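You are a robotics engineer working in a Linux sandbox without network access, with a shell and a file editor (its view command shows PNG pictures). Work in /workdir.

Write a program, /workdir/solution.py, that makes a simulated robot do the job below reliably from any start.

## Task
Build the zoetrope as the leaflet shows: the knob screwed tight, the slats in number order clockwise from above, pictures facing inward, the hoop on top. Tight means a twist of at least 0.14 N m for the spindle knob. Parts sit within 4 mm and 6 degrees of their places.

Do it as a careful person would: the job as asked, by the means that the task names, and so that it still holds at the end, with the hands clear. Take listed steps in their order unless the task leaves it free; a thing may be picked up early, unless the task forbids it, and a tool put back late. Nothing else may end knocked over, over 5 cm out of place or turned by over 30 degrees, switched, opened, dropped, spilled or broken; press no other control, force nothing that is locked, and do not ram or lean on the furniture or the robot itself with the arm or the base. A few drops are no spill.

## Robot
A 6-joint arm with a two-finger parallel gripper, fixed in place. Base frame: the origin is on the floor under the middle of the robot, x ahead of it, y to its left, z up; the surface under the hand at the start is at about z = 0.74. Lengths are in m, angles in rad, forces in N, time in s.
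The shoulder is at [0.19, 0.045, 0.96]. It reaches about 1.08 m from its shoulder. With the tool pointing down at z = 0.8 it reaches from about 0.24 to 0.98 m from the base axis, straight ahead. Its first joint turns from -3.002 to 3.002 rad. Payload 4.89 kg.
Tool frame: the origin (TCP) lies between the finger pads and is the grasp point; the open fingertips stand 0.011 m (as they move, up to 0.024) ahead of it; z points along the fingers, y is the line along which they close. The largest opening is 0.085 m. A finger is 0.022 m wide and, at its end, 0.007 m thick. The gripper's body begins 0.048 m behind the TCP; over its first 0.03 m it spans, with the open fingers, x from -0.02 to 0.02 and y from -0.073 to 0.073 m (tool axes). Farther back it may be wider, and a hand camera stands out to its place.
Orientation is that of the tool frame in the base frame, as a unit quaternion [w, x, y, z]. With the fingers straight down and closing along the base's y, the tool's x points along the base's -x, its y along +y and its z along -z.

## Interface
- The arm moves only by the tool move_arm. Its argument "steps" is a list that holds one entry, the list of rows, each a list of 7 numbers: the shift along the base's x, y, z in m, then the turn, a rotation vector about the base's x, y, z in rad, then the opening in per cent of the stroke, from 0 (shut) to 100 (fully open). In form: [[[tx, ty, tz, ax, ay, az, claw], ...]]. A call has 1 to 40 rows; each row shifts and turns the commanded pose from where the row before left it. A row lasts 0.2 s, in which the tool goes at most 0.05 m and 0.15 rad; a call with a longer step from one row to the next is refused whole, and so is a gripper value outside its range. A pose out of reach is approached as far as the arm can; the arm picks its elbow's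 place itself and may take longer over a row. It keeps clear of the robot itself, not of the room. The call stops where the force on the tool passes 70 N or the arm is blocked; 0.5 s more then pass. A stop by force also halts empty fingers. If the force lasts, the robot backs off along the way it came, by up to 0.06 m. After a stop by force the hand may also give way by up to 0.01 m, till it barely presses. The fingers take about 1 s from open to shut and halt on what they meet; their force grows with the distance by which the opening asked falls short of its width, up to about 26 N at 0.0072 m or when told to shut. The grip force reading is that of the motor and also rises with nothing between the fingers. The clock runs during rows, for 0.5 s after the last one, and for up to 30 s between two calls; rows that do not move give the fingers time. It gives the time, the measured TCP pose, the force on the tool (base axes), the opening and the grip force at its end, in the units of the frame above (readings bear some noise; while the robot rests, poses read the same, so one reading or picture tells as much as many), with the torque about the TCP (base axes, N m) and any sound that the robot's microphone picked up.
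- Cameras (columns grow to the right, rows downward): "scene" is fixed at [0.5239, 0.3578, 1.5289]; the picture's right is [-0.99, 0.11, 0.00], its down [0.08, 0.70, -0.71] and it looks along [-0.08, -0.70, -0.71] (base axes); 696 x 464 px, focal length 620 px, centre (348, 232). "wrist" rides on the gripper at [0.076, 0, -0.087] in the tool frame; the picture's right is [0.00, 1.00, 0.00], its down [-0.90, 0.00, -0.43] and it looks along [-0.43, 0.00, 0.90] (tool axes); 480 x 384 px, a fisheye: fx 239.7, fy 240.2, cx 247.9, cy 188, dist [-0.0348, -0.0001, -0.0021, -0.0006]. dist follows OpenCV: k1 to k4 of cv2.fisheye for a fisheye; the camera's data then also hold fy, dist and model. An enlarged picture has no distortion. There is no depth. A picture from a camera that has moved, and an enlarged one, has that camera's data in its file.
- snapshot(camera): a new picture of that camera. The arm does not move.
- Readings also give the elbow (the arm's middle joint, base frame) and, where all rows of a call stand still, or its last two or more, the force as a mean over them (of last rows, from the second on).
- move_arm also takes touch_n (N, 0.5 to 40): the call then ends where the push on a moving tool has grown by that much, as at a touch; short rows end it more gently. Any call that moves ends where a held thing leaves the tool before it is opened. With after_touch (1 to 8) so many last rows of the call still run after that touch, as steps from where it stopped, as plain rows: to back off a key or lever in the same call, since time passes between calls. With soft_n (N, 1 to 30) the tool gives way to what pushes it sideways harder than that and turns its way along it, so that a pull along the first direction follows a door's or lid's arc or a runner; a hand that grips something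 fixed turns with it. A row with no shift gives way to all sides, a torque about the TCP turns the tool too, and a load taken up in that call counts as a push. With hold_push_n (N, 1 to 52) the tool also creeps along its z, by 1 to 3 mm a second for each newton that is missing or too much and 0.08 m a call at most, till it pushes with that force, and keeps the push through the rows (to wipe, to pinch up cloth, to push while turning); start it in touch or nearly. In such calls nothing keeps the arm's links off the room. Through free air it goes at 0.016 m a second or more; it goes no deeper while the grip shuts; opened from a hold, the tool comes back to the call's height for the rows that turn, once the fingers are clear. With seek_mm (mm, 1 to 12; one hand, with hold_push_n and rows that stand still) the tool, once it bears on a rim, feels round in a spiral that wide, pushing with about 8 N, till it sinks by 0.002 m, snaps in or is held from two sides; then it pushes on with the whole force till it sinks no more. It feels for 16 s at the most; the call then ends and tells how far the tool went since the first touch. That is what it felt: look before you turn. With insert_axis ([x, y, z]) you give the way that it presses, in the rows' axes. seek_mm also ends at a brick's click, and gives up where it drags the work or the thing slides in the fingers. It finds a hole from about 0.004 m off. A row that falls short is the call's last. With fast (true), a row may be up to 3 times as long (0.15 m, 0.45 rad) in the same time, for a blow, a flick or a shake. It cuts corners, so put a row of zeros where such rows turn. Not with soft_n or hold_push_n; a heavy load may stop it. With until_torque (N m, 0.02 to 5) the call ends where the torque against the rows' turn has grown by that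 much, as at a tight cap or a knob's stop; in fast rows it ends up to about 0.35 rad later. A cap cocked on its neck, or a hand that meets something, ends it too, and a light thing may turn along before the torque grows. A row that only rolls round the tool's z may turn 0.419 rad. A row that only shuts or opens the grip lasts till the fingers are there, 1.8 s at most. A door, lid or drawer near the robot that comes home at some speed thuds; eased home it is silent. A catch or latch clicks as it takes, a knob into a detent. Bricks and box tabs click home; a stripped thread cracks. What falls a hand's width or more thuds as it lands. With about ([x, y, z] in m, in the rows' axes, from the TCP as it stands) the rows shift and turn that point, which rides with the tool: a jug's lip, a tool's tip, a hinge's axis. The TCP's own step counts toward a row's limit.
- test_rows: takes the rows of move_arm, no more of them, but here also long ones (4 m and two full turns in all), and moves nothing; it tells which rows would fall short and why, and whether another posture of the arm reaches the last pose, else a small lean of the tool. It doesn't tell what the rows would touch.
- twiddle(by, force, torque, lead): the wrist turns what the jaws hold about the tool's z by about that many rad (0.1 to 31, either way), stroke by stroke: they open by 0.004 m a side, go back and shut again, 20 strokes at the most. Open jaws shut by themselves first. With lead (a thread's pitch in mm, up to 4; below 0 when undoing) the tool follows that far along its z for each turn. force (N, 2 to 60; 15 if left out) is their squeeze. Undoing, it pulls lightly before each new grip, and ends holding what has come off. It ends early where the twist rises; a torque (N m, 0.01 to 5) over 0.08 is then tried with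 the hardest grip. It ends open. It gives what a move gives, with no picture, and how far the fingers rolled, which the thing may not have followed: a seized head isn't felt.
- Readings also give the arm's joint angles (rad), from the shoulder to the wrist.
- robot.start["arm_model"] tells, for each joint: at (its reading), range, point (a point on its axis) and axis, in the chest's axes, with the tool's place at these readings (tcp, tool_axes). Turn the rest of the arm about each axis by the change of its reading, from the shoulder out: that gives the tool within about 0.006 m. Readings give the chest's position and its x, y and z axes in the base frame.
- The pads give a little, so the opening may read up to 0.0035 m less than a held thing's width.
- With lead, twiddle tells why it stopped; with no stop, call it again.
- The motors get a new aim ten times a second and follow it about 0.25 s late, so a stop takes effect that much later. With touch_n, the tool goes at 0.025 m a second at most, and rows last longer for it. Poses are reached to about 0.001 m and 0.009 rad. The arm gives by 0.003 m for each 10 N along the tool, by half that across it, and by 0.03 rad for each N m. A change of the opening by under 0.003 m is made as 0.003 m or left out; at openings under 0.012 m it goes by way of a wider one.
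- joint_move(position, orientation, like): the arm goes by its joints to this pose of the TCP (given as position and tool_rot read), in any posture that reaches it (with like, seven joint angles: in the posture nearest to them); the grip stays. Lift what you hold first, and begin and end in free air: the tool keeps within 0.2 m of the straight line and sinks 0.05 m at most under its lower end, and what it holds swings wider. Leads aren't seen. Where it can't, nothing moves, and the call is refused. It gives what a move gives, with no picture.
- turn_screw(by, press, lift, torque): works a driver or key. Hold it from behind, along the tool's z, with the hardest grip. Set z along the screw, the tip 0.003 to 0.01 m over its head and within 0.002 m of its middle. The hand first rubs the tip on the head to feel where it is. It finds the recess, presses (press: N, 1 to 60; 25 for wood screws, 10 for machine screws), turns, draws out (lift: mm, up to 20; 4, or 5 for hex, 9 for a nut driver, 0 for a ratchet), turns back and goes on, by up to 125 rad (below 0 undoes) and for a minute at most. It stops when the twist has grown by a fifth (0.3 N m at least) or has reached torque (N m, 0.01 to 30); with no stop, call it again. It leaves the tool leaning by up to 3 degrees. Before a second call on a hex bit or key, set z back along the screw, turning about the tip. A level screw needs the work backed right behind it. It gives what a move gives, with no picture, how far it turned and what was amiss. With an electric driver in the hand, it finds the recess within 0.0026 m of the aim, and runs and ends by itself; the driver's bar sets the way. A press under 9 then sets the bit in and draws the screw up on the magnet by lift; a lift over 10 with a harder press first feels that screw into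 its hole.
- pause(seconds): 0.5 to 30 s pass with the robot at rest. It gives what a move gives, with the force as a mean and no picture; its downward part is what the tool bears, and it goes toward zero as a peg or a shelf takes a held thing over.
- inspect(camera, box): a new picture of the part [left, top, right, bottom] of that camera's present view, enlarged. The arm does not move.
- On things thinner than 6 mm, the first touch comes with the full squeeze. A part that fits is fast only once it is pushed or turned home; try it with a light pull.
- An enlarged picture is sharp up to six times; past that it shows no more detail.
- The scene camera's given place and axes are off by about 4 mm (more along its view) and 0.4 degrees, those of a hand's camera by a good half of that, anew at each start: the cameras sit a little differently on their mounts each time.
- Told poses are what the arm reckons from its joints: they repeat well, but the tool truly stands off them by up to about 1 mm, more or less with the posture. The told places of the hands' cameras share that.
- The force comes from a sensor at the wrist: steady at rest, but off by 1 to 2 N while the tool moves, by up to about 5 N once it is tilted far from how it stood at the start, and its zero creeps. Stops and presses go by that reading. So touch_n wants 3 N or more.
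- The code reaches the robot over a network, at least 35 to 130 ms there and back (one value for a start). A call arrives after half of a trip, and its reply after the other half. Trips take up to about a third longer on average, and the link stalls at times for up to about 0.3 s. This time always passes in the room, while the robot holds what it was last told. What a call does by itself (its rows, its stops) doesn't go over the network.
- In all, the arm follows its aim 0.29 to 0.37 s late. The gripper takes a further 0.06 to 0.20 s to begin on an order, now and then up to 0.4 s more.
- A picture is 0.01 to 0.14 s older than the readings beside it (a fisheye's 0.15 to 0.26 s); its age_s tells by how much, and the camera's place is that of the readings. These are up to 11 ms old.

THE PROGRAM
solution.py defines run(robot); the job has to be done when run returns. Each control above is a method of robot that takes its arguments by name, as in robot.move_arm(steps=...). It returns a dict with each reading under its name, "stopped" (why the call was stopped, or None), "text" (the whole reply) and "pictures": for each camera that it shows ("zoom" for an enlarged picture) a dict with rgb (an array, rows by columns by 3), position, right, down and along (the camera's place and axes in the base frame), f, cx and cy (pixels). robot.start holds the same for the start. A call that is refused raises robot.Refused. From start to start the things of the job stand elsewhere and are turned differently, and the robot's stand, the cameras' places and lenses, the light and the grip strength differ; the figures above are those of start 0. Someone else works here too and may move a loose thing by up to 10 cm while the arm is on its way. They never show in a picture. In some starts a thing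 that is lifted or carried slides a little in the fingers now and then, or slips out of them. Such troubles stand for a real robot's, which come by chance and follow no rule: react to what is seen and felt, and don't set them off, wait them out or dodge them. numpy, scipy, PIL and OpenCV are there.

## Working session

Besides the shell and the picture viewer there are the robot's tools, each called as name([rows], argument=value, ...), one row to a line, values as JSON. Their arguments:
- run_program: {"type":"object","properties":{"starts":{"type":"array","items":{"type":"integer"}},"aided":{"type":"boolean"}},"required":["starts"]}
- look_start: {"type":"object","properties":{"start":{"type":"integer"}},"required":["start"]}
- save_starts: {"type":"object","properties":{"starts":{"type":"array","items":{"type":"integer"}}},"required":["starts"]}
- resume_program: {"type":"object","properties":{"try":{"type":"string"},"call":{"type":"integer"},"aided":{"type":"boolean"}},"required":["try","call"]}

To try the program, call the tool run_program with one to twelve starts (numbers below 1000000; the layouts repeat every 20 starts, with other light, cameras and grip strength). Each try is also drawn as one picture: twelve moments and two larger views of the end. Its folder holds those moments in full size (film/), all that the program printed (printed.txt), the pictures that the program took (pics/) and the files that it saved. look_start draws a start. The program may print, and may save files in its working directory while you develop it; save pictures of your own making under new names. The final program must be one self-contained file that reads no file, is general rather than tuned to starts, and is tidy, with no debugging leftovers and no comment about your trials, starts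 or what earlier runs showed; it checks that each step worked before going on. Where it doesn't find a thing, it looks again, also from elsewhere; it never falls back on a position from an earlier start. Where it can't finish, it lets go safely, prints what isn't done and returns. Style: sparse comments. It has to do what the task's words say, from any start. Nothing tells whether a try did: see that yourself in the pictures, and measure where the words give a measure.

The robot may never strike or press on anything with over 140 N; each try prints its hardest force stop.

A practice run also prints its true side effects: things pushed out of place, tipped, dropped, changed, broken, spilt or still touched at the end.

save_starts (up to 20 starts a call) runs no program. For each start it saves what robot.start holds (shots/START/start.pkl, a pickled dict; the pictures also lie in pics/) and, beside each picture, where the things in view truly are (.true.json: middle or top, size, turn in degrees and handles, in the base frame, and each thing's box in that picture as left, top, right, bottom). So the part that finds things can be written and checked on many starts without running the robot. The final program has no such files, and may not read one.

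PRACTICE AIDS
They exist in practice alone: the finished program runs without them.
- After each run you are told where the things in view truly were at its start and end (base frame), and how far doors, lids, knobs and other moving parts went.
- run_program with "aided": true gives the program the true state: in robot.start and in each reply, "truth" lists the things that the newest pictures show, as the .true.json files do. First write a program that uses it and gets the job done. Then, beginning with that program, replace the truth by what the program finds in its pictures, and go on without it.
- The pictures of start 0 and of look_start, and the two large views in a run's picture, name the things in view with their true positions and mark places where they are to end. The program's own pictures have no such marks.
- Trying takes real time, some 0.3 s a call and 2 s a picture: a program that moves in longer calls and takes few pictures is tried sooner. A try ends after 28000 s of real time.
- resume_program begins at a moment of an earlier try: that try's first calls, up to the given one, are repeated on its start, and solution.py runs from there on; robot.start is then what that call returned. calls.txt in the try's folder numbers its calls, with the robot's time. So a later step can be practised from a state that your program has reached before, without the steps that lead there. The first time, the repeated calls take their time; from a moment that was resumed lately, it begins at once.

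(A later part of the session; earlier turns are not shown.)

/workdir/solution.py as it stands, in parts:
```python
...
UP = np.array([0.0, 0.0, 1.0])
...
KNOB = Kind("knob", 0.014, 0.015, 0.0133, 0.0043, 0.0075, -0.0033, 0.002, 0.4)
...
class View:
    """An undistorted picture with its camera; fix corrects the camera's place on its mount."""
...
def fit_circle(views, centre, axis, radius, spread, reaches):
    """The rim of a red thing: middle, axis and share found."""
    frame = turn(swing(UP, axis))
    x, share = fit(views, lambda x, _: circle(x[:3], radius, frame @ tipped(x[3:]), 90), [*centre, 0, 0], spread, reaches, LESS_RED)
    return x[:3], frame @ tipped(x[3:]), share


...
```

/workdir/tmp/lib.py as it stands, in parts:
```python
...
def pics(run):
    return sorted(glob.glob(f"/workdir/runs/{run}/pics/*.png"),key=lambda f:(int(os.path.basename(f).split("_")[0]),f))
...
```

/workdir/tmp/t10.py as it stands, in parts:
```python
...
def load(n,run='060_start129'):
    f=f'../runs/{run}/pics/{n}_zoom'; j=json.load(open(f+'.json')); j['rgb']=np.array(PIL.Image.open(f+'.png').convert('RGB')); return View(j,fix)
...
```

```bash
cd /workdir && for s in 85 90 91; do ls runs/063_start$s/pics | tail -6; done; cat tmp/sheet.py; sed -n '/def complete/,/^def run/p' src/job.py | head -150
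```

```text
602_zoom.json
602_zoom.png
610_zoom.json
610_zoom.png
613_zoom.json
613_zoom.png
670_zoom.json
670_zoom.png
677_zoom.json
677_zoom.png
680_zoom.json
680_zoom.png
581_zoom.json
581_zoom.png
593_zoom.json
593_zoom.png
596_zoom.json
596_zoom.png
import sys,cv2,numpy as np,glob
def sheet(ims,out,cols=3,w=480,h=480,labels=None):
    o=np.zeros((h*((len(ims)+cols-1)//cols),w*cols,3),np.uint8)
    for i,im in enumerate(ims):
        s=min(w/im.shape[1],h/im.shape[0])
        if abs(s-1)>1e-6: im=cv2.resize(im,None,fx=s,fy=s,interpolation=cv2.INTER_AREA if s<1 else cv2.INTER_CUBIC)
        im=im[:h,:w].copy()
        if labels: cv2.putText(im,str(labels[i]),(3,14),0,0.45,(0,0,255),1)
        o[i//cols*h:i//cols*h+im.shape[0],i%cols*w:i%cols*w+im.shape[1]]=im
    cv2.imwrite(out,o)
if __name__=='__main__':
    cols,w,h=map(int,sys.argv[1].split(',')); f=sys.argv[2:]
    sheet([cv2.imread(x) for x in f],'/workdir/tmp/a.png',cols,w,h,[x.split('/')[-1][:-4] for x in f])
    def complete_slats(self):
        """Counts the slats in the drum and sets those that had to be left."""
        self.count_slats()
        for k in range(12):
            self.set_slat(k)

    # The hoop

    def sight_hoop(self):
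        for tile in [None, self.hoop] + self.tiles(self.hoop):
            if tile is not None:
                hoops = self.find_large(self.overlook(tile, 0.26), tile, 0.3)[2]
                if not hoops:
                    continue
                self.hoop = hoops[0]
            view, top = self.overlook(self.hoop, 0.12, 0.97), at_height(self.hoop, MAT + HOOP_HEIGHT)
            top += search([view], lambda _: join(circle(top, HOOP_OUTER), circle(top, HOOP_INNER)), 0.03, 0.002)[1]
            top, axis, share = fit_circle([view], top, UP, HOOP_OUTER, [0.005, 0.005, 0.004, 0.02, 0.02], (8, 4, 2, 2))
            note('hoop', top, np.round(axis, 3), round(share, 2))  #DEV
            if share > 0.6:
                self.hoop = top
                return top, axis
        raise Trouble("the hoop is not to be seen")

    def hoop_on_drum(self):
        """The top and the axis of the hoop if it is on the slats."""
        due = at_height(self.drum, SLAT_TOP + HOOP_LID)
        views = self.stereo(due, 0.11, due[2] + 0.16, bearing_of(due) + np.array([1.3, -1.3, 0]))
        if not views:
            raise Trouble("the arm cannot look there")
        top = due + search(views, lambda _: circle(due, HOOP_OUTER), 0.02, 0.002)[1]
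        top, axis, share = fit_circle(views, top, UP, HOOP_OUTER, [0.005, 0.005, 0.005, 0.05, 0.05], (16, 8, 4, 2, 2))
        note('hoop on', np.round((top - due) * 1e3, 1), np.round(axis, 3), round(share, 2))  #DEV
        return (top, axis) if share > 0.5 else None

    def lay_hoop(self, top, axis):
        arm, wall, seat = self.arm, HOOP_OUTER - HOOP_INNER, SLAT_TOP + HOOP_LID
        self.hoop, frame = top, turn(swing(UP, axis))
        options = []
        for angle, side in product(np.arange(12) * np.pi / 6, (1, -1)):
            p = top + frame @ ((HOOP_OUTER - wall / 2) * heading(angle) + (fingertip(wall) + 0.0015 - HOOP_HEIGHT) * UP)
            options.append((-min(0.15, apart(p, self.rack[0])) * 5 - 5 * p[2], p, frame @ down(angle + side * np.pi / 2)))
        grip = self.in_hand(top, axis, self.take(*self.best_pose(options, OVER_SPINDLE), wall + 0.018, wall))
        self.base = at_height(self.drum, BASE_RIM)
        yaw = self.carry_over(grip, seat + 0.035, seat)
        top, axis = self.in_room(grip)
        view = self.look(around(top, 0.095))
        top, axis, share = fit_circle([view], top, axis, HOOP_OUTER, [0.004, 0.004, 0.004, 0.05, 0.05], (20, 10, 5, 3, 2))
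        note('in hand', np.round((self.in_hand(top, axis)[0] - grip[0]) * 1e3, 1), np.round(axis @ self.arm.R - grip[1], 3), round(share, 2))  #DEV
        if share > 0.35:
            grip = self.in_hand(top, axis)
        self.move(self.over_spindle(grip, yaw, seat + 0.016), rest=True)
        self.line_up(grip[0], self.drum)
        arm.feel(arm.aim[0] - 0.0155 * UP, arm.aim[1], 4, 0.003)
        note('hoop down', np.round((self.in_room(grip)[0] - at_height(self.base, seat)) * 1e3, 1), np.round(arm.force, 1))  #DEV
        self.release(0.04)

    def set_hoop(self):
        found = self.unsure and self.hoop_on_drum()
        for _ in range(3):
            self.lay_hoop(*(found or self.sight_hoop()))
            found = self.hoop_on_drum()
            if found and apart(found[0], self.drum) < 0.0028 and found[0][2] < SLAT_TOP + HOOP_LID + 0.0025 and found[1][2] > np.cos(0.03):
                return
        raise Trouble("it does not sit on the slats")


def run(robot):
```

View /workdir/runs/063_start85/film.png

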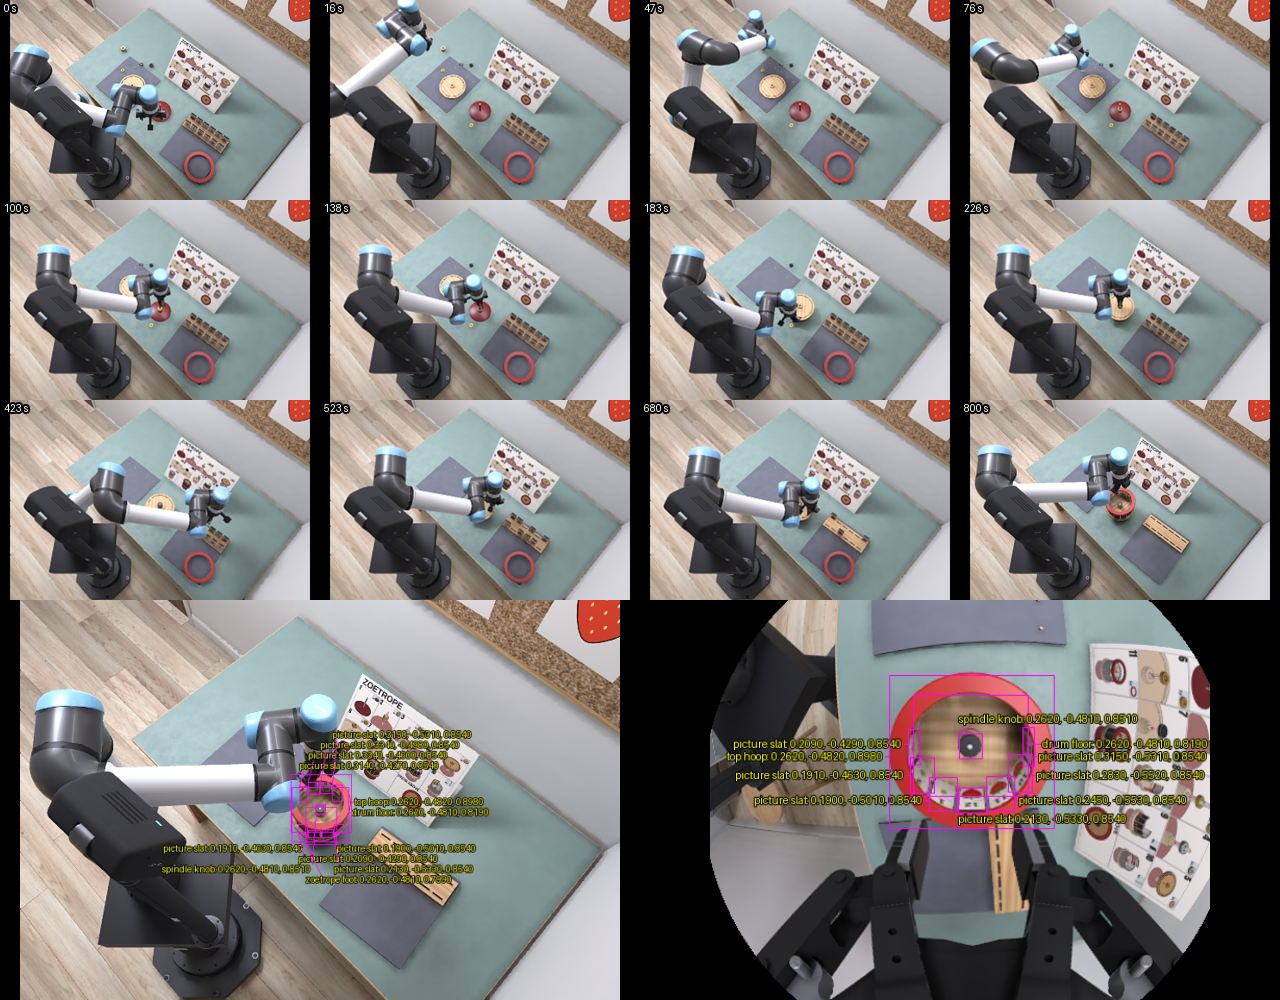

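```bash
cd /workdir && f=""; for s in 85 90 91; do f="$f $(ls runs/063_start$s/pics/*zoom.png | tail -7 | head -4)"; done; python3 tmp/sheet.py 4,400,360 $f
```

```text
(no output)
```

View /workdir/tmp/a.png

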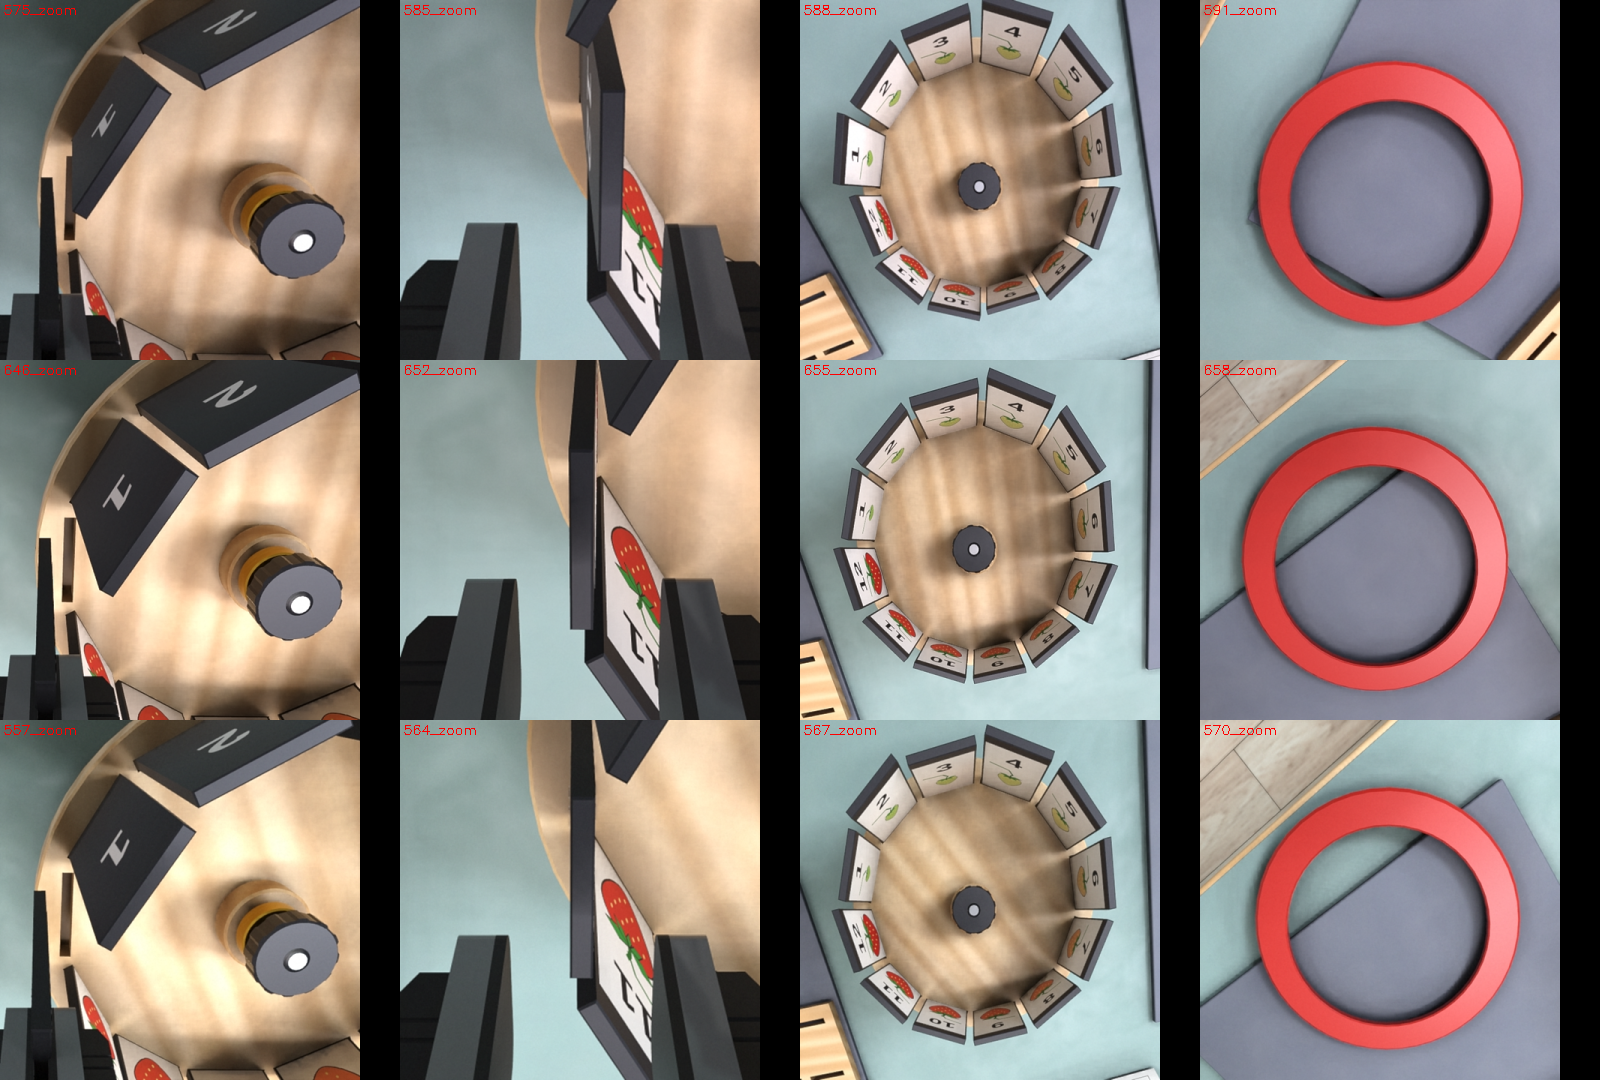

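run_program(starts=[92,94,95,124])

```text
start 92: the program ran to its end; ended at 808 s after 609 calls; force stops 0; side effects: none; picture: runs/064_start92/film.png
truly, at the start (base frame, m): wooden column middle [0.224, -0.428, 0.755], turned 115.0 degrees; brass collar middle [0.646, -0.286, 0.752], turned -161.0 degrees; ball bearing middle [0.672, -0.455, 0.744], turned -69.0 degrees; drum floor middle [0.462, -0.331, 0.762], turned -136.0 degrees; brass collar middle [0.563, -0.4, 0.752], turned -105.0 degrees; picture slat middle [0.221, -0.84, 0.793], turned -132.0 degrees; picture slat middle [0.21, -0.769, 0.793], turned -132.0 degrees; picture slat middle [0.16, -0.906, 0.793], turned -132.0 degrees; picture slat middle [0.089, -0.903, 0.793], turned -132.0 degrees; picture slat middle [0.15, -0.836, 0.793], turned -132.0 degrees; picture slat middle [0.19, -0.873, 0.793], turned -132.0 degrees; picture slat middle [0.24, -0.736, 0.793], turned -132.0 degrees; picture slat middle [0.251, -0.806, 0.793], turned -132.0 degrees; picture slat middle [0.119, -0.869, 0.793], turned -132.0 degrees; picture slat middle [0.13, -0.94, 0.793], turned -132.0 degrees; picture slat middle [0.18, -0.803, 0.793], turned -132.0 degrees
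truly, at the end (base frame, m): drum floor middle [0.332, -0.552, 0.819], turned 138.0 degrees; brass collar middle [0.332, -0.552, 0.838], turned -175.0 degrees; picture slat middle [0.261, -0.574, 0.854], turned 107.0 degrees; picture slat middle [0.26, -0.536, 0.854], turned 78.0 degrees; picture slat middle [0.277, -0.502, 0.854], turned 48.0 degrees; picture slat middle [0.31, -0.481, 0.854], turned 18.0 degrees; picture slat middle [0.348, -0.48, 0.854], turned -12.0 degrees; picture slat middle [0.382, -0.497, 0.854], turned -42.0 degrees; picture slat middle [0.403, -0.53, 0.854], turned -72.0 degrees; picture slat middle [0.402, -0.568, 0.854], turned -102.0 degrees; picture slat middle [0.387, -0.602, 0.854], turned -133.0 degrees; picture slat middle [0.354, -0.623, 0.854], turned -162.0 degrees; picture slat middle [0.316, -0.624, 0.854], turned 168.0 degrees; picture slat middle [0.282, -0.606, 0.854], turned 138.0 degrees; top hoop middle [0.332, -0.552, 0.898], turned -132.0 degrees; spindle knob middle [0.332, -0.551, 0.851], turned -132.0 degrees
The zoetrope is built.

start 94: the program ran to its end; ended at 781 s after 506 calls; force stops 0; side effects: none; picture: runs/064_start94/film.png
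truly, at the start (base frame, m): wooden column middle [0.528, -0.295, 0.763], turned 137.0 degrees; brass collar middle [0.601, -0.233, 0.752], turned -7.0 degrees; ball bearing middle [0.683, -0.315, 0.744], turned -42.0 degrees; drum floor middle [0.442, -0.209, 0.762], turned -135.0 degrees; brass collar middle [0.499, -0.332, 0.752], turned 68.0 degrees; picture slat middle [0.169, -0.732, 0.793], turned -128.0 degrees; picture slat middle [0.153, -0.663, 0.793], turned -128.0 degrees; picture slat middle [0.114, -0.803, 0.793], turned -128.0 degrees; picture slat middle [0.043, -0.805, 0.793], turned -128.0 degrees; picture slat middle [0.098, -0.734, 0.793], turned -128.0 degrees; picture slat middle [0.142, -0.767, 0.793], turned -128.0 degrees; picture slat middle [0.181, -0.627, 0.793], turned -128.0 degrees; picture slat middle [0.197, -0.696, 0.793], turned -128.0 degrees; picture slat middle [0.071, -0.769, 0.793], turned -128.0 degrees; picture slat middle [0.087, -0.839, 0.793], turned -128.0 degrees; picture slat middle [0.126, -0.698, 0.793], turned -128.0 degrees
truly, at the end (base frame, m): drum floor middle [0.297, -0.445, 0.819], turned 135.0 degrees; brass collar middle [0.297, -0.446, 0.838], turned -3.0 degrees; picture slat middle [0.228, -0.464, 0.854], turned 105.0 degrees; picture slat middle [0.226, -0.426, 0.854], turned 75.0 degrees; picture slat middle [0.245, -0.393, 0.854], turned 45.0 degrees; picture slat middle [0.278, -0.373, 0.854], turned 15.0 degrees; picture slat middle [0.316, -0.373, 0.854], turned -15.0 degrees; picture slat middle [0.35, -0.392, 0.854], turned -45.0 degrees; picture slat middle [0.369, -0.425, 0.854], turned -75.0 degrees; picture slat middle [0.369, -0.464, 0.854], turned -104.0 degrees; picture slat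 middle [0.35, -0.497, 0.854], turned -134.0 degrees; picture slat middle [0.317, -0.516, 0.854], turned -164.0 degrees; picture slat middle [0.279, -0.517, 0.854], turned 166.0 degrees; picture slat middle [0.245, -0.497, 0.854], turned 136.0 degrees; top hoop middle [0.297, -0.445, 0.898], turned 80.0 degrees; spindle knob middle [0.297, -0.445, 0.851], turned 69.0 degrees
The zoetrope is built.

start 95: the program ran to its end; ended at 755 s after 524 calls; force stops 0; side effects: none; picture: runs/064_start95/film.png
truly, at the start (base frame, m): wooden column middle [0.639, -0.216, 0.759], turned -115.0 degrees; brass collar middle [0.546, -0.216, 0.752], turned -163.0 degrees; ball bearing middle [0.616, -0.408, 0.744], turned 62.0 degrees; drum floor middle [0.404, -0.262, 0.762], turned -131.0 degrees; brass collar middle [0.62, -0.489, 0.744], turned -131.0 degrees; picture slat middle [0.145, -0.766, 0.793], turned -130.0 degrees; picture slat middle [0.133, -0.696, 0.793], turned -130.0 degrees; picture slat middle [0.087, -0.835, 0.793], turned -130.0 degrees; picture slat middle [0.016, -0.834, 0.793], turned -130.0 degrees; picture slat middle [0.074, -0.765, 0.793], turned -130.0 degrees; picture slat middle [0.116, -0.8, 0.793], turned -130.0 degrees; picture slat middle [0.162, -0.662, 0.793], turned -130.0 degrees; picture slat middle [0.175, -0.732, 0.793], turned -130.0 degrees; picture slat middle [0.045, -0.799, 0.793], turned -130.0 degrees; picture slat middle [0.058, -0.869, 0.793], turned -130.0 degrees; picture slat middle [0.103, -0.73, 0.793], turned -130.0 degrees
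truly, at the end (base frame, m): drum floor middle [0.262, -0.481, 0.819], turned 166.0 degrees; brass collar middle [0.262, -0.481, 0.838], turned -130.0 degrees; picture slat middle [0.19, -0.501, 0.854], turned 106.0 degrees; picture slat middle [0.19, -0.463, 0.854], turned 76.0 degrees; picture slat middle [0.209, -0.429, 0.854], turned 46.0 degrees; picture slat middle [0.241, -0.41, 0.854], turned 16.0 degrees; picture slat middle [0.279, -0.409, 0.854], turned -14.0 degrees; picture slat middle [0.313, -0.427, 0.854], turned -44.0 degrees; picture slat middle [0.333, -0.46, 0.854], turned -74.0 degrees; picture slat middle [0.334, -0.498, 0.854], turned -103.0 degrees; picture slat middle [0.316, -0.532, 0.854], turned -134.0 degrees; picture slat middle [0.283, -0.552, 0.854], turned -163.0 degrees; picture slat middle [0.244, -0.553, 0.854], turned 167.0 degrees; picture slat middle [0.21, -0.534, 0.854], turned 137.0 degrees; top hoop middle [0.262, -0.481, 0.898], turned -81.0 degrees; spindle knob middle [0.262, -0.481, 0.851], turned -14.0 degrees
The zoetrope is built.

start 124: the program ran to its end; ended at 814 s after 558 calls; force stops 0; side effects: none; picture: runs/064_start124/film.png
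truly, at the start (base frame, m): wooden column middle [0.585, -0.537, 0.755], turned 52.0 degrees; brass collar middle [0.682, -0.336, 0.752], turned -135.0 degrees; ball bearing middle [0.645, -0.445, 0.75], turned 64.0 degrees; drum floor middle [0.507, -0.305, 0.762], turned -29.0 degrees; brass collar middle [0.269, -0.368, 0.744], turned -111.0 degrees; picture slat middle [0.209, -0.826, 0.793], turned -135.0 degrees; picture slat middle [0.202, -0.755, 0.793], turned -135.0 degrees; picture slat middle [0.146, -0.889, 0.793], turned -135.0 degrees; picture slat middle [0.075, -0.882, 0.793], turned -135.0 degrees; picture slat middle [0.138, -0.819, 0.793], turned -135.0 degrees; picture slat middle [0.177, -0.857, 0.793], turned -135.0 degrees; picture slat middle [0.234, -0.723, 0.793], turned -135.0 degrees; picture slat middle [0.241, -0.794, 0.793], turned -135.0 degrees; picture slat middle [0.107, -0.85, 0.793], turned -135.0 degrees; picture slat middle [0.114, -0.921, 0.793], turned -135.0 degrees; picture slat middle [0.17, -0.787, 0.793], turned -135.0 degrees
truly, at the end (base frame, m): brass collar middle [0.332, -0.551, 0.838], turned 149.0 degrees; drum floor middle [0.332, -0.551, 0.819], turned -106.0 degrees; picture slat middle [0.259, -0.569, 0.854], turned 104.0 degrees; picture slat middle [0.261, -0.531, 0.854], turned 74.0 degrees; picture slat middle [0.281, -0.498, 0.854], turned 44.0 degrees; picture slat middle [0.315, -0.479, 0.854], turned 14.0 degrees; picture slat middle [0.353, -0.482, 0.854], turned -16.0 degrees; picture slat middle [0.384, -0.501, 0.854], turned -46.0 degrees; picture slat middle [0.404, -0.534, 0.854], turned -76.0 degrees; picture slat middle [0.404, -0.572, 0.854], turned -106.0 degrees; picture slat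 middle [0.384, -0.604, 0.854], turned -136.0 degrees; picture slat middle [0.35, -0.623, 0.854], turned -166.0 degrees; picture slat middle [0.312, -0.622, 0.854], turned 164.0 degrees; picture slat middle [0.279, -0.602, 0.854], turned 134.0 degrees; top hoop middle [0.332, -0.552, 0.898], turned -4.0 degrees; spindle knob middle [0.332, -0.552, 0.851], turned -57.0 degrees
The zoetrope is built.
```

```bash
cd /workdir && cmp solution.py tmp/final_v4.py && sed -n 1,330p solution.py
```

```text
"""Builds the zoetrope: stacks the spindle, tightens the knob, sets the slats, lays the hoop on."""
from collections import namedtuple
from contextlib import suppress
from functools import partial
from itertools import product

import cv2
import numpy as np
from scipy.optimize import linear_sum_assignment
from scipy.spatial.transform import Rotation

UP = np.array([0.0, 0.0, 1.0])
TABLE = 0.74
MAT = TABLE + 0.008

# face and hole: the radii of a ring's upper edges; upper and lower: its edges' heights from its middle;
# depth: how far past its middle the fingertips go; enough: the share of its outline that shows it on the spindle.
Kind = namedtuple("Kind", "name radius height face hole upper lower depth enough")
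COLUMN = Kind("wooden column", 0.016, 0.030, 0.0160, 0.0055, 0.0144, -0.0131, 0.0, 0.45)
COLLAR = Kind("brass collar", 0.012, 0.008, 0.01143, 0.0061, 0.0040, -0.0036, 0.003, 0.5)
BEARING = Kind("ball bearing", 0.014, 0.009, 0.01344, 0.0061, 0.0045, -0.0024, 0.0035, 0.6)
KNOB = Kind("knob", 0.014, 0.015, 0.0133, 0.0043, 0.0075, -0.0033, 0.002, 0.4)
BASE_RADIUS, BASE_RIM, SHOULDER, SPINDLE_TIP = 0.070, 0.7457, 0.842, 0.8587
DRUM_RADIUS, DRUM_THICK, HUB_RADIUS, DRUM_FACE = 0.087, 0.016, 0.016, 0.8205
SLOT_CIRCLE, SLOT_LONG, SLOT_WIDE, SLOT_DEEP = 0.074, 0.0346, 0.0043, 0.0118
SLAT = np.array([0.034, 0.004, 0.090])
SLAT_TOP = DRUM_FACE - SLOT_DEEP + SLAT[2]
RACK_TOP, RACK_SIZE, RACK_SLOT = 0.761, (0.28, 0.086), (0.0354, 0.005)
RACK_MAT = np.array(list(product(np.linspace(-0.12, 0.12, 7), np.linspace(-0.02, 0.24, 7), [0])))
FLOORS = TABLE, MAT, RACK_TOP, DRUM_FACE
HOOP_OUTER, HOOP_INNER, HOOP_HEIGHT, HOOP_LID = 0.0872, 0.066, 0.014, 0.006

STROKE = 0.085
WRIST_RANGE, SHOULDER_RANGE = 2.98, 1.8
CAMERA_AT = np.array([0.0758, 0.0, -0.0859])
CAMERA_AXES = np.array([[0, 1, 0], [-0.90236, 0, -0.43098], [-0.43098, 0, 0.90236]]).T
CLEAR_OF_FINGERS = 0.08
FISHEYE = dict(f=240.0, cx=247.9, cy=188.0, dist=[-0.0348, -0.0001, -0.0021, -0.0006])


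class Trouble(Exception):
    """A step that could not be done."""


class Blocked(Trouble):
    """A slat that has to wait until the others have left the rack."""


def unit(v):
    v = np.asarray(v, float)
    return v / np.maximum(np.linalg.norm(v, axis=-1, keepdims=True), 1e-12)


def wrap(a):
    return (a + np.pi) % (2 * np.pi) - np.pi


def heading(a):
    return np.stack([np.cos(a), np.sin(a), np.zeros_like(a)], -1)


def bearing_of(v):
    return float(np.arctan2(v[1], v[0]))


def at_height(p, z):
    return np.array([p[0], p[1], z])


def apart(p, q):
    return float(np.hypot(p[0] - q[0], p[1] - q[1]))


def turn(rotvec):
    return Rotation.from_rotvec(rotvec).as_matrix()


def rotvec_of(R):
    return Rotation.from_matrix(R).as_rotvec()


def swing(a, b):
    """The shortest rotation vector that takes the direction a to b."""
    axis = np.cross(a, b)
    return unit(axis) * np.arctan2(np.linalg.norm(axis), np.dot(a, b))


def down(yaw, lean=0.0):
    """Fingers down, the camera looking along yaw; lean raises the camera's side."""
    R = np.column_stack([-heading(yaw), heading(yaw + np.pi / 2), -UP])
    return turn(R[:, 1] * lean) @ R


def yaw_and_tilt(R):
    tilt = swing(-UP, R[:, 2])
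    return bearing_of(-(turn(-tilt) @ R)[:, 0]), tilt


def plumb(R):
    return down(yaw_and_tilt(R)[0])


def fingertip(width):
    """How far the fingertips stand ahead of the TCP at this opening."""
    return np.sqrt(0.05715 ** 2 - (width / 2 - 0.0051) ** 2) - 0.0327


class Arm:
    def __init__(self, robot):
        self.robot = robot
        self.read(robot.start)
        self.aim = self.p, self.R
        self.claw = float(np.clip(100 * self.width / STROKE, 0, 100))

    def read(self, reply):
        self.reply = reply
        self.p = np.array(reply["position"], float)
        self.R = Rotation.from_quat(np.roll(reply["tool_rot"], -1)).as_matrix()
        self.width = reply["gripper_width"]
        self.joints = reply["joint angles"]
        self.force = np.array(reply.get("mean force", reply["contact_force"]), float)

    @staticmethod
    def shoulder(p, R):
        wrist = p - 0.242 * R[:, 2] - [0.06, 0, 0]
        return bearing_of(wrist) - np.arcsin(min(1.0, 0.1326 / np.hypot(wrist[0], wrist[1])))

    def strain(self, p, R):
        """How near the pose brings the wrist to the end of its range and the arm to the robot's body."""
        return 0.1 * abs(self.wrist(p, R)) + 15 * max(0.0, abs(self.shoulder(p, R)) - SHOULDER_RANGE)

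    def link(self, p, R):
        """From the middle of the wrist toward the forearm's end."""
        return unit(np.cross(heading(self.shoulder(p, R) + np.pi / 2), R[:, 2]))

    def wrist(self, p, R):
        """The last joint's angle at this pose."""
        link = self.link(p, R)
        return float(np.arctan2(-link @ R[:, 1], link @ R[:, 0]))

    def usual_joints(self, p, R):
        return [self.shoulder(p, R), 0.1, 0.0, 1.7, 1.5, np.pi / 2, self.wrist(p, R)]

    def unfold(self):
        """Brings the arm into its usual posture, by way of a place high over its shoulder."""
        R = down(0.0)
        for z, y, x in product((1.35, 1.42, 1.28), (0.0, 0.15, -0.15), (0.3, 0.38)):
            if np.abs(np.subtract(self.joints, self.usual_joints(self.p, self.R))).max() < 1.4:
                return
            with suppress(self.robot.Refused):
                self.read(self.robot.joint_move(position=[x, y, z], orientation=[0, 0, 1, 0], like=self.usual_joints(np.array([x, y, z]), R)))
                self.aim = self.p, self.R
                self.go((np.array([0.5, -0.1, 1.15]), R), rest=True)
        raise Trouble("the arm cannot change its posture")

    def rows(self, poses, step, swivel):
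        """Rows through the poses, turning the way that the wrist's range allows."""
        (p0, R0), rows = self.aim, []
        roll0 = self.joints[-1] + wrap(self.wrist(p0, R0) - self.joints[-1])
        for p1, R1 in poses:
            (yaw0, tilt0), (yaw1, tilt1) = yaw_and_tilt(R0), yaw_and_tilt(R1)
            roll1 = self.wrist(p1, R1)
            sweep = self.shoulder(p1, R1) - self.shoulder(p0, R0) - (roll1 - roll0)
            sweep += wrap(yaw1 - yaw0 - sweep)
            bend = np.linalg.norm(tilt1 - tilt0)
            n = int(np.ceil(max(1, np.linalg.norm(p1 - p0) / step, (abs(sweep) + bend) / swivel, bend / 0.15)))
            for s in np.arange(1, n + 1) / n:
                R = turn(tilt0 + s * (tilt1 - tilt0)) @ down(yaw0 + s * sweep)
                rows.append([*((p1 - p0) / n).tolist(), *rotvec_of(R @ R0.T).tolist(), self.claw])
                R0 = R
            p0, roll0 = p1, roll1
            rows += self.still(1) if n > 1 and p1 is not poses[-1][0] else []
        return rows

    def reaches(self, *poses):
        if any(abs(self.wrist(p, R)) > WRIST_RANGE for p, R in poses):
            return False
        rows = self.rows(poses, 0.12, 0.8)
        try:
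            return "would fall short" not in self.robot.test_rows(steps=[rows])["text"]
        except self.robot.Refused:
            return False

    def send(self, rows, **options):
        """Runs the rows; False if they were stopped or fell short."""
        for i in range(0, len(rows), 40):
            self.read(self.robot.move_arm(steps=[rows[i:i + 40]], **options))
            p, R = self.aim
            for row in rows[i:i + 40]:
                p, R = p + row[:3], turn(row[3:6]) @ R
            self.aim = p, R
            if self.reply["stopped"] or "out of reach" in self.reply["text"]:
                self.aim = self.p, self.R
                return False
            if np.linalg.norm(self.p - p) > 0.002 and np.linalg.norm(self.force) < 4:
                self.aim = self.p, self.R
        return True

    def still(self, n):
        return [[0.0] * 6 + [self.claw]] * n

    def go(self, *poses, step=0.048, rest=False, opening=None):
        """Moves through the poses; with rest, the arm then stands still enough for a picture."""
        if opening is not None:
            self.claw = float(np.clip(100 * opening / STROKE, 0, 100))
        rows = self.rows(poses, step, 0.36)
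        fast = any(np.linalg.norm(r[:3]) > 0.0495 or np.linalg.norm(r[3:6]) > 0.148 for r in rows)
        if not self.send(rows + self.still(rest * (4 if fast else 2)), **({"fast": True} if fast else {})):
            return False
        return np.allclose(self.aim[0], poses[-1][0]) or self.send(self.rows(poses[-1:], 0.02, 0.1) + self.still(2 * rest))

    def feel(self, p, R, force, step=0.005):
        """Moves gently toward the pose; False where it meets something on the way."""
        return self.send(self.rows([(p, R)], step, 0.1), touch_n=force)

    def seek(self, force, width):
        """Presses down and feels round for the way on."""
        self.read(self.robot.move_arm(steps=[self.still(5)], hold_push_n=force, seek_mm=width, insert_axis=[0, 0, -1]))
        self.aim = self.p, self.aim[1]

    def grip(self, opening):
        self.claw = float(np.clip(100 * opening / STROKE, 0, 100))
        self.send(self.still(1))
        return self.width


def camera_axes(picture):
    u, _, vt = np.linalg.svd(np.column_stack([picture[k] for k in ("right", "down", "along")]))
    return u @ vt


class View:
    """An undistorted picture with its camera; fix corrects the camera's place on its mount."""

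    def __init__(self, picture, fix=np.zeros(6)):
        self.image = cv2.GaussianBlur(np.asarray(picture["rgb"], np.float32), (0, 0), 0.8)
        self.f, self.light = picture["f"], float(self.image.mean())
        self.centre = np.array([picture["cx"], picture["cy"]]) - 0.5
        self.told = np.array(picture["position"], float), camera_axes(picture)
        self.grains = {}
        self.correct(fix)

    def correct(self, fix):
        p, axes = self.told
        self.p, self.axes = p + axes @ fix[:3], axes @ turn(fix[3:])

    def pixel(self, points):
        q = (points - self.p) @ self.axes
        return self.centre + self.f * q[..., :2] / np.maximum(q[..., 2:], 1e-3)

    def onto(self, point, z):
        """Where the line of sight through the point meets the height z."""
        return self.p + (point - self.p) * (z - self.p[2]) / (point[2] - self.p[2])

    def grain(self, blur):
        """The direction of the edges, as a vector of twice their normal's angle."""
        if blur not in self.grains:
            light = np.log(self.image + 25)
            gx, gy = (cv2.Sobel(light, -1, *d, scale=1 / 8) for d in ((1, 0), (0, 1)))
            xx, yy, xy = (gx * gx).mean(-1), (gy * gy).mean(-1), (gx * gy).mean(-1)
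            field = np.dstack([xx - yy, 2 * xy]) / (xx + yy + 0.025 ** 2)[..., None]
            self.grains[blur] = cv2.GaussianBlur(field, (0, 0), blur)
        return self.grains[blur]

    def inside(self, pixels, margin=1):
        size = np.array(self.image.shape[1::-1])
        return np.all((pixels >= margin) & (pixels <= size - 1 - margin), -1)

    def sample(self, pixels, image=None):
        image = self.image if image is None else image
        grid = np.asarray(pixels, np.float32)
        flat = np.clip(grid.reshape(-1, grid.shape[-2], 2), -1e4, 1e4)
        out = cv2.remap(image, flat, None, cv2.INTER_LINEAR, borderMode=cv2.BORDER_REPLICATE)
        return out.reshape(grid.shape[:-1] + image.shape[2:])

    def plan(self, centre, half, res):
        """The picture laid on a level plane: colours, where they are valid, and the points."""
        g = np.arange(-half, half + res / 2, res)
        points = centre + np.stack([*np.meshgrid(g, g), np.zeros((len(g), len(g)))], -1)
        pixels = self.pixel(points)
        return self.sample(pixels), self.inside(pixels), points


def fisheye_pixels(slopes):
    across = np.maximum(np.linalg.norm(slopes, axis=-1, keepdims=True), 1e-9)
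    t = np.arctan(across)
    t = t * (1 + sum(k * t ** (2 * i + 2) for i, k in enumerate(FISHEYE["dist"])))
    return np.array([FISHEYE["cx"], FISHEYE["cy"]]) + FISHEYE["f"] * t * slopes / across


def around(centre, radius):
    return centre + radius * heading(np.arange(8) * np.pi / 4)


def hand_picture(arm, points):
    """An enlarged picture of the hand camera that takes in these points."""
    q = ((points - arm.p) @ arm.R - CAMERA_AT) @ CAMERA_AXES
    slopes = np.clip(q[:, :2] / np.maximum(q[:, 2:], 0.01), [-1.5, -0.95], [1.5, 0.9])
    middle, half = (slopes.max(0) + slopes.min(0)) / 2, max(np.ptp(slopes, axis=0).max() / 2, 0.17)
    grid = np.stack(np.meshgrid(*[np.linspace(-half, half, 5)] * 2), -1)
    px = fisheye_pixels(middle + grid)
    box = np.clip([px[:, 0, 0].max(), px[0, :, 1].max(), px[:, -1, 0].min(), px[-1, :, 1].min()], 0, [480, 384] * 2)
    picture = arm.robot.inspect(camera="wrist", box=[int(round(b)) for b in box])["pictures"]["zoom"]
    arm.R = camera_axes(picture) @ CAMERA_AXES.T
    return dict(picture, position=arm.p + arm.R @ CAMERA_AT)


# Outlines are (points, tangents, seen); seen from the camera, a shape lies left of its tangents.

def circle(centre, radius, axis=UP, n=48):
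    outward = heading(np.arange(n) * 2 * np.pi / n) @ turn(swing(UP, axis)).T
    return centre + radius * outward, np.cross(axis, outward), np.ones(n, bool)


def line(a, b, n):
    return a + np.outer((np.arange(n) + 0.5) / n, b - a), np.tile(unit(b - a), (n, 1)), np.ones(n, bool)


def box(centre, long, short, n=7):
    """A rectangle from its half sides, less its corners."""
    sides = [line(centre + s * (-0.85 * long - short), centre + s * (0.85 * long - short), n) for s in (1, -1)]
    ends = [line(centre + s * (long - 0.7 * short), centre + s * (long + 0.7 * short), 2) for s in (1, -1)]
    return join(*sides, *ends)


def join(*outlines):
    return tuple(np.concatenate(part) for part in zip(*outlines))


def where(outline, seen):
```

```bash
cd /workdir && grep -n '#' solution.py; echo; grep -n -i 'start [0-9]\|trial\|earlier\|debug\|imwrite\|pickle\|print(' solution.py; echo; sed -n '/def tighten/,/# The slats/p' solution.py | head -90; sed -n '/^def run/,$p' solution.py; cat tmp/lib.py | head -40
```

```text
16:# face and hole: the radii of a ring's upper edges; upper and lower: its edges' heights from its middle;
17:# depth: how far past its middle the fingertips go; enough: the share of its outline that shows it on the spindle.
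308:# Outlines are (points, tangents, seen); seen from the camera, a shape lies left of its tangents.
610:# Radius, lightness and two tones against the table's: what is usual and by how much it varies.
718:        cells = np.array([[c == "#" for c in row.split()[int(digit)]] for row in DIGITS], np.float32)
726:.####. ..##.. .####. .####. ...##. ###### .####. ###### .####. .####.
727:##..## ####.. ##..## ##..## ..###. ##.... ##..#. ....## ##..## ##..##
728:##..## ..##.. ....## ....## .#.##. ##.... ##.... ...##. ##..## ##..##
729:##..## ..##.. ...##. ..###. .#.##. #####. #####. ...##. .####. ##..##
730:##..## ..##.. ..##.. ...##. #..##. ....## ##..## ..##.. .####. .#####
731:##..## ..##.. .##... ....## ###### ....## ##..## ..##.. ##..## ....##
732:##..## ..##.. ##.... ##..## ...##. ##..## ##..## .##... ##..## .#..##
733:.####. ###### ###### .####. ...##. .####. .####. .##... .####. .####.
932:# Points on the hand, its camera and the wrist, in the tool frame.
937:# The same more densely, with the fingers shut: layers from back to front and to both sides.
962:    # Moving and looking
1068:    # Gripping
1132:    # Finding things
1295:    # The spindle
1467:    # The slats
1887:    # The hoop

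1967:                print(f"Trouble with {name}: {trouble}")
1973:                print("Not done:", ", ".join(dict.fromkeys(name for name, _ in steps[i:])))
1975:    print("The zoetrope is built.")

    def tighten_knob(self):
        arm, tips = self.arm, KNOB.height / 2 - KNOB.depth + fingertip(2 * KNOB.radius)
        height, R = self.set_knob(), down(bearing_of(self.base))
        self.move((at_height(self.base, arm.p[2]), R), (at_height(self.base, height + tips), R), step=0.02)
        self.line_up(np.zeros(3), self.base)
        for _ in range(6):
            arm.read(self.robot.twiddle(by=25, force=15, torque=TWIST, lead=1.25))
            arm.aim, arm.claw = (arm.p, arm.R), 100 * arm.width / STROKE
            if "torque asked for" in (arm.reply["stopped"] or ""):
                break
        else:
            raise Trouble("the knob does not come tight")
        arm.grip(2 * KNOB.radius + 0.012)
        self.move((at_height(arm.p, SPINDLE_TIP + 0.045), arm.R), step=0.02)
        if not self.on_seat(KNOB, KNOB_TIGHT):
            raise Trouble("it is not seen screwed down")

    # The slats
def run(robot):
    job = Job(robot)
    slats = [(f"slat {k + 1}", partial(job.set_slat, k)) for k in range(12)]
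    steps = [("finding the parts", job.get_bearings),
             ("the column", partial(job.stack_ring, COLUMN, 0.7575)),
             ("the lower collar", partial(job.stack_ring, COLLAR, 0.7875)),
             ("the bearing", partial(job.stack_ring, BEARING, 0.7955)),
             ("the drum floor", job.stack_drum),
             ("the upper collar", partial(job.stack_ring, COLLAR, 0.834)),
             ("the knob", job.tighten_knob),
             ("reading the slats' numbers", job.read_rack),
             *slats,
             *slats,
             ("the full round of slats", job.complete_slats),
             ("the hoop", job.set_hoop)]
    for i, (name, step) in enumerate(steps):
        can_wait = (name, step) in slats
        for _ in range(4 if can_wait else 6):
            try:
                step()
                job.unsure = False
                break
            except (Trouble, robot.Refused) as trouble:
                print(f"Trouble with {name}: {trouble}")
                job.let_go()
                if can_wait and isinstance(trouble, Blocked):
                    break
        else:
            if not can_wait:
                print("Not done:", ", ".join(dict.fromkeys(name for name, _ in steps[i:])))
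                return
    print("The zoetrope is built.")
import sys,pickle,glob,time,json
sys.path.insert(0,'/workdir/tmp')
from sheet import sheet
import os
note=print
for f in ('core','vision','job'):
    if os.path.exists(f'/workdir/src/{f}.py'): exec(compile(open(f'/workdir/src/{f}.py').read(),f'/workdir/src/{f}.py','exec'))
np.set_printoptions(suppress=True,linewidth=170,precision=4)
def logs(pat='011'):
    for f in sorted(glob.glob(f'/workdir/runs/{pat}_start*/log.pkl')):
        yield int(f.split('start')[1].split('/')[0]),pickle.load(open(f,'rb'))
def draw(v,*outs,crop=None,scale=1):
    im=np.clip(v.image[...,::-1],0,255).astype(np.uint8).copy()
    if scale!=1: im=cv2.resize(im,None,fx=scale,fy=scale,interpolation=cv2.INTER_CUBIC)
    for o,col in zip(outs,[(0,0,255),(255,0,0),(0,255,0),(255,0,255)]*9):
        for p in (v.pixel(o[0][o[2]])+.5)*scale-.5: cv2.circle(im,tuple(int(round(q*16)) for q in np.clip(p,-999,9999)),20,col,-1,shift=4)
    if crop is not None:
        c=((v.pixel(crop[0]))*scale).astype(int); h=int(crop[1]*scale); im=cv2.copyMakeBorder(im,h,h,h,h,0)[max(c[1],0):c[1]+2*h,max(c[0],0):c[0]+2*h]
    return im
import PIL.Image
def pics(run):
    return sorted(glob.glob(f"/workdir/runs/{run}/pics/*.png"),key=lambda f:(int(os.path.basename(f).split("_")[0]),f))
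def pic(run,n):
    f=[f for f in pics(run) if not os.path.basename(f).startswith('000')][n-1]; j=json.load(open(f[:-4]+'.json')); j['rgb']=np.array(PIL.Image.open(f).convert('RGB')); return j
def state(run,i): return pickle.load(open(f'/workdir/runs/{run}/state{i}.pkl','rb'))
import re
def shot(run,n):
    """picture n as the program saw it, with tcp p and R"""
    j=pic(run,n); txt=open(f'/workdir/runs/{run}/notes.txt').read(); m=re.search(rf' p{n}\] pic (\[.*?\])',txt)
    if m: j['p']=np.array(eval(m.group(1))); j['R']=camera_axes(j)@CAMERA_AXES.T; j['position']=j['p']+j['R']@CAMERA_AT
    return j
```

```bash
cd /workdir && sed -n 170,200p runs/062_start122/calls.txt; ls runs/062_start122/pics | grep png | awk -F_ '$1>170 && $1<260' | tr '\n' ' '; grep -n 'twiddle' -B12 -A14 solution.py | sed -n 1,90p
```

```text
170 211.2 s move_arm
171 212.5 s move_arm
172 213.6 s move_arm
173 215.0 s move_arm
174 216.5 s move_arm
175 217.5 s move_arm
176 284.3 s twiddle
177 347.2 s twiddle
178 373.4 s twiddle
179 374.3 s move_arm
180 375.4 s move_arm
181 375.6 s test_rows
182 378.4 s move_arm
183 378.5 s inspect
184 378.6 s test_rows
185 382.0 s move_arm
186 382.1 s inspect
187 382.3 s test_rows
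188 384.5 s move_arm
189 384.6 s inspect
190 385.2 s test_rows
191 386.6 s move_arm
192 386.7 s inspect
193 386.9 s test_rows
194 387.1 s test_rows
195 389.2 s move_arm
196 389.3 s test_rows
197 390.3 s move_arm
198 392.6 s move_arm
199 394.1 s move_arm
200 395.5 s move_arm
179_zoom.png 183_zoom.png 185_zoom.png 197_zoom.png 216_zoom.png 219_zoom.png 222_zoom.png 225_zoom.png 238_zoom.png 248_zoom.png 252_zoom.png 1444-        height = self.unsure and self.on_seat(KNOB, (KNOB_START + KNOB_TIGHT) / 2, 0.007)
1445-        if not height:
1446-            self.fetch_ring(KNOB, KNOB_START)
1447-            self.release(0.004)
1448-        return height or KNOB_START
1449-
1450-    def tighten_knob(self):
1451-        arm, tips = self.arm, KNOB.height / 2 - KNOB.depth + fingertip(2 * KNOB.radius)
1452-        height, R = self.set_knob(), down(bearing_of(self.base))
1453-        self.move((at_height(self.base, arm.p[2]), R), (at_height(self.base, height + tips), R), step=0.02)
1454-        self.line_up(np.zeros(3), self.base)
1455-        for _ in range(6):
1456:            arm.read(self.robot.twiddle(by=25, force=15, torque=TWIST, lead=1.25))
1457-            arm.aim, arm.claw = (arm.p, arm.R), 100 * arm.width / STROKE
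1458-            if "torque asked for" in (arm.reply["stopped"] or ""):
1459-                break
1460-        else:
1461-            raise Trouble("the knob does not come tight")
1462-        arm.grip(2 * KNOB.radius + 0.012)
1463-        self.move((at_height(arm.p, SPINDLE_TIP + 0.045), arm.R), step=0.02)
1464-        if not self.on_seat(KNOB, KNOB_TIGHT):
1465-            raise Trouble("it is not seen screwed down")
1466-
1467-    # The slats
1468-
1469-    def face_rack(self, centre, facing):
1470-        """A picture of the slats from their picture side, if the arm gets there."""
```

```bash
cd /workdir/tmp && grep -n '^TWIST\|TWIST =\|TWIST,' ../solution.py; cat > t12.py <<'E'
from lib import *
for run,xy in (('062_start122',(0.368,-0.445)),('062_start99',(0.402,-0.411)),('062_start149',(0.262,-0.481))):
    last=max(int(l.split()[0]) for l in open(f'/workdir/runs/{run}/calls.txt') if 'twiddle' in l)
    calls=[l.split()[-1] for l in open(f'/workdir/runs/{run}/calls.txt') if l.split()[0].isdigit() and int(l.split()[0])<=last]
    n=sum(c=='inspect' for c in calls)
    zooms=[f for f in pics(run) if 'zoom' in f][n:n+2]
    views=[]
    for f in zooms:
        j=json.load(open(f[:-4]+'.json')); j['rgb']=np.array(PIL.Image.open(f).convert('RGB')); views.append(View(j))
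    for z0 in (0.8585,0.8655):
        top,axis,share=fit_circle(views,np.array([*xy,z0]),UP,KNOB.face,[0.004,0.004,0.008,0.02,0.02],(30,16,8,4,2))
        print(run,[os.path.basename(f) for f in zooms],z0,'middle',round(top[2]-0.0075,4),round(share,2))
E
python3 t12.py; cmp ../solution.py final_v4.py && echo same
```

```text
943:KNOB_START, KNOB_TIGHT, TWIST = 0.8505, 0.843, 0.2
1456:            arm.read(self.robot.twiddle(by=25, force=15, torque=TWIST, lead=1.25))
062_start122 ['216_zoom.png', '219_zoom.png'] 0.8585 middle 0.851 0.0
062_start122 ['216_zoom.png', '219_zoom.png'] 0.8655 middle 0.858 0.0
062_start99 ['216_zoom.png', '219_zoom.png'] 0.8585 middle 0.8381 0.08
062_start99 ['216_zoom.png', '219_zoom.png'] 0.8655 middle 0.858 0.0
062_start149 ['221_zoom.png', '224_zoom.png'] 0.8585 middle 0.849 0.01
062_start149 ['221_zoom.png', '224_zoom.png'] 0.8655 middle 0.858 0.0
same
```

```bash
cd /workdir/tmp && sed -n '/def on_seat/,/^$/p' ../solution.py; cat > t12.py <<'E'
from lib import *
sh=[]
for run,xy in (('062_start122',(0.368,-0.445)),('062_start99',(0.402,-0.411)),('062_start149',(0.262,-0.481))):
    zooms=[f for f in pics(run) if 'zoom' in f and 170<int(os.path.basename(f).split('_')[0])<240]
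    V=[]
    for f in zooms:
        j=json.load(open(f[:-4]+'.json')); j['rgb']=np.array(PIL.Image.open(f).convert('RGB')); V.append(View(j))
    for i in range(len(V)-1):
        for z0 in (0.8505,0.858,0.8655):
            top,axis,share=fit_circle(V[i:i+2],np.array([*xy,z0]),UP,KNOB.face,[0.004,0.004,0.008,0.02,0.02],(30,16,8,4,2))
            if share>0.6: print(run,[os.path.basename(f) for f in zooms[i:i+2]],z0,'top',np.round(top,4),round(share,2))
E
python3 t12.py
```

```text
    def on_seat(self, kind, seat, slack=0.003):
        """The height of the ring's foot if it is seen on the spindle about there."""
        centre = at_height(self.base, seat + kind.height / 2)
        for side in (0, 1.5, -1.5):
            self.travel(at_height(self.base, SPINDLE_TIP + 0.045), down(bearing_of(self.base) + side), SPINDLE_TIP + 0.045, opening=0.04, rest=True)
            view = self.look(around(centre, 0.035))
            guesses = centre + np.outer(np.arange(0.003 - slack, slack - 0.002, 0.004), UP)
            seen, _, share = max((fit_upright_ring(view, kind, guess) for guess in guesses), key=lambda f: f[2])
            if share > kind.enough and abs(seen[2] - centre[2]) < slack:
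                self.base = at_height(seen, BASE_RIM)
                return seen[2] - kind.height / 2

062_start122 ['179_zoom.png', '183_zoom.png'] 0.8505 top [ 0.3739 -0.4506  0.822 ] 0.69
062_start149 ['180_zoom.png', '184_zoom.png'] 0.8505 top [ 0.2646 -0.4888  0.8212] 0.69
```

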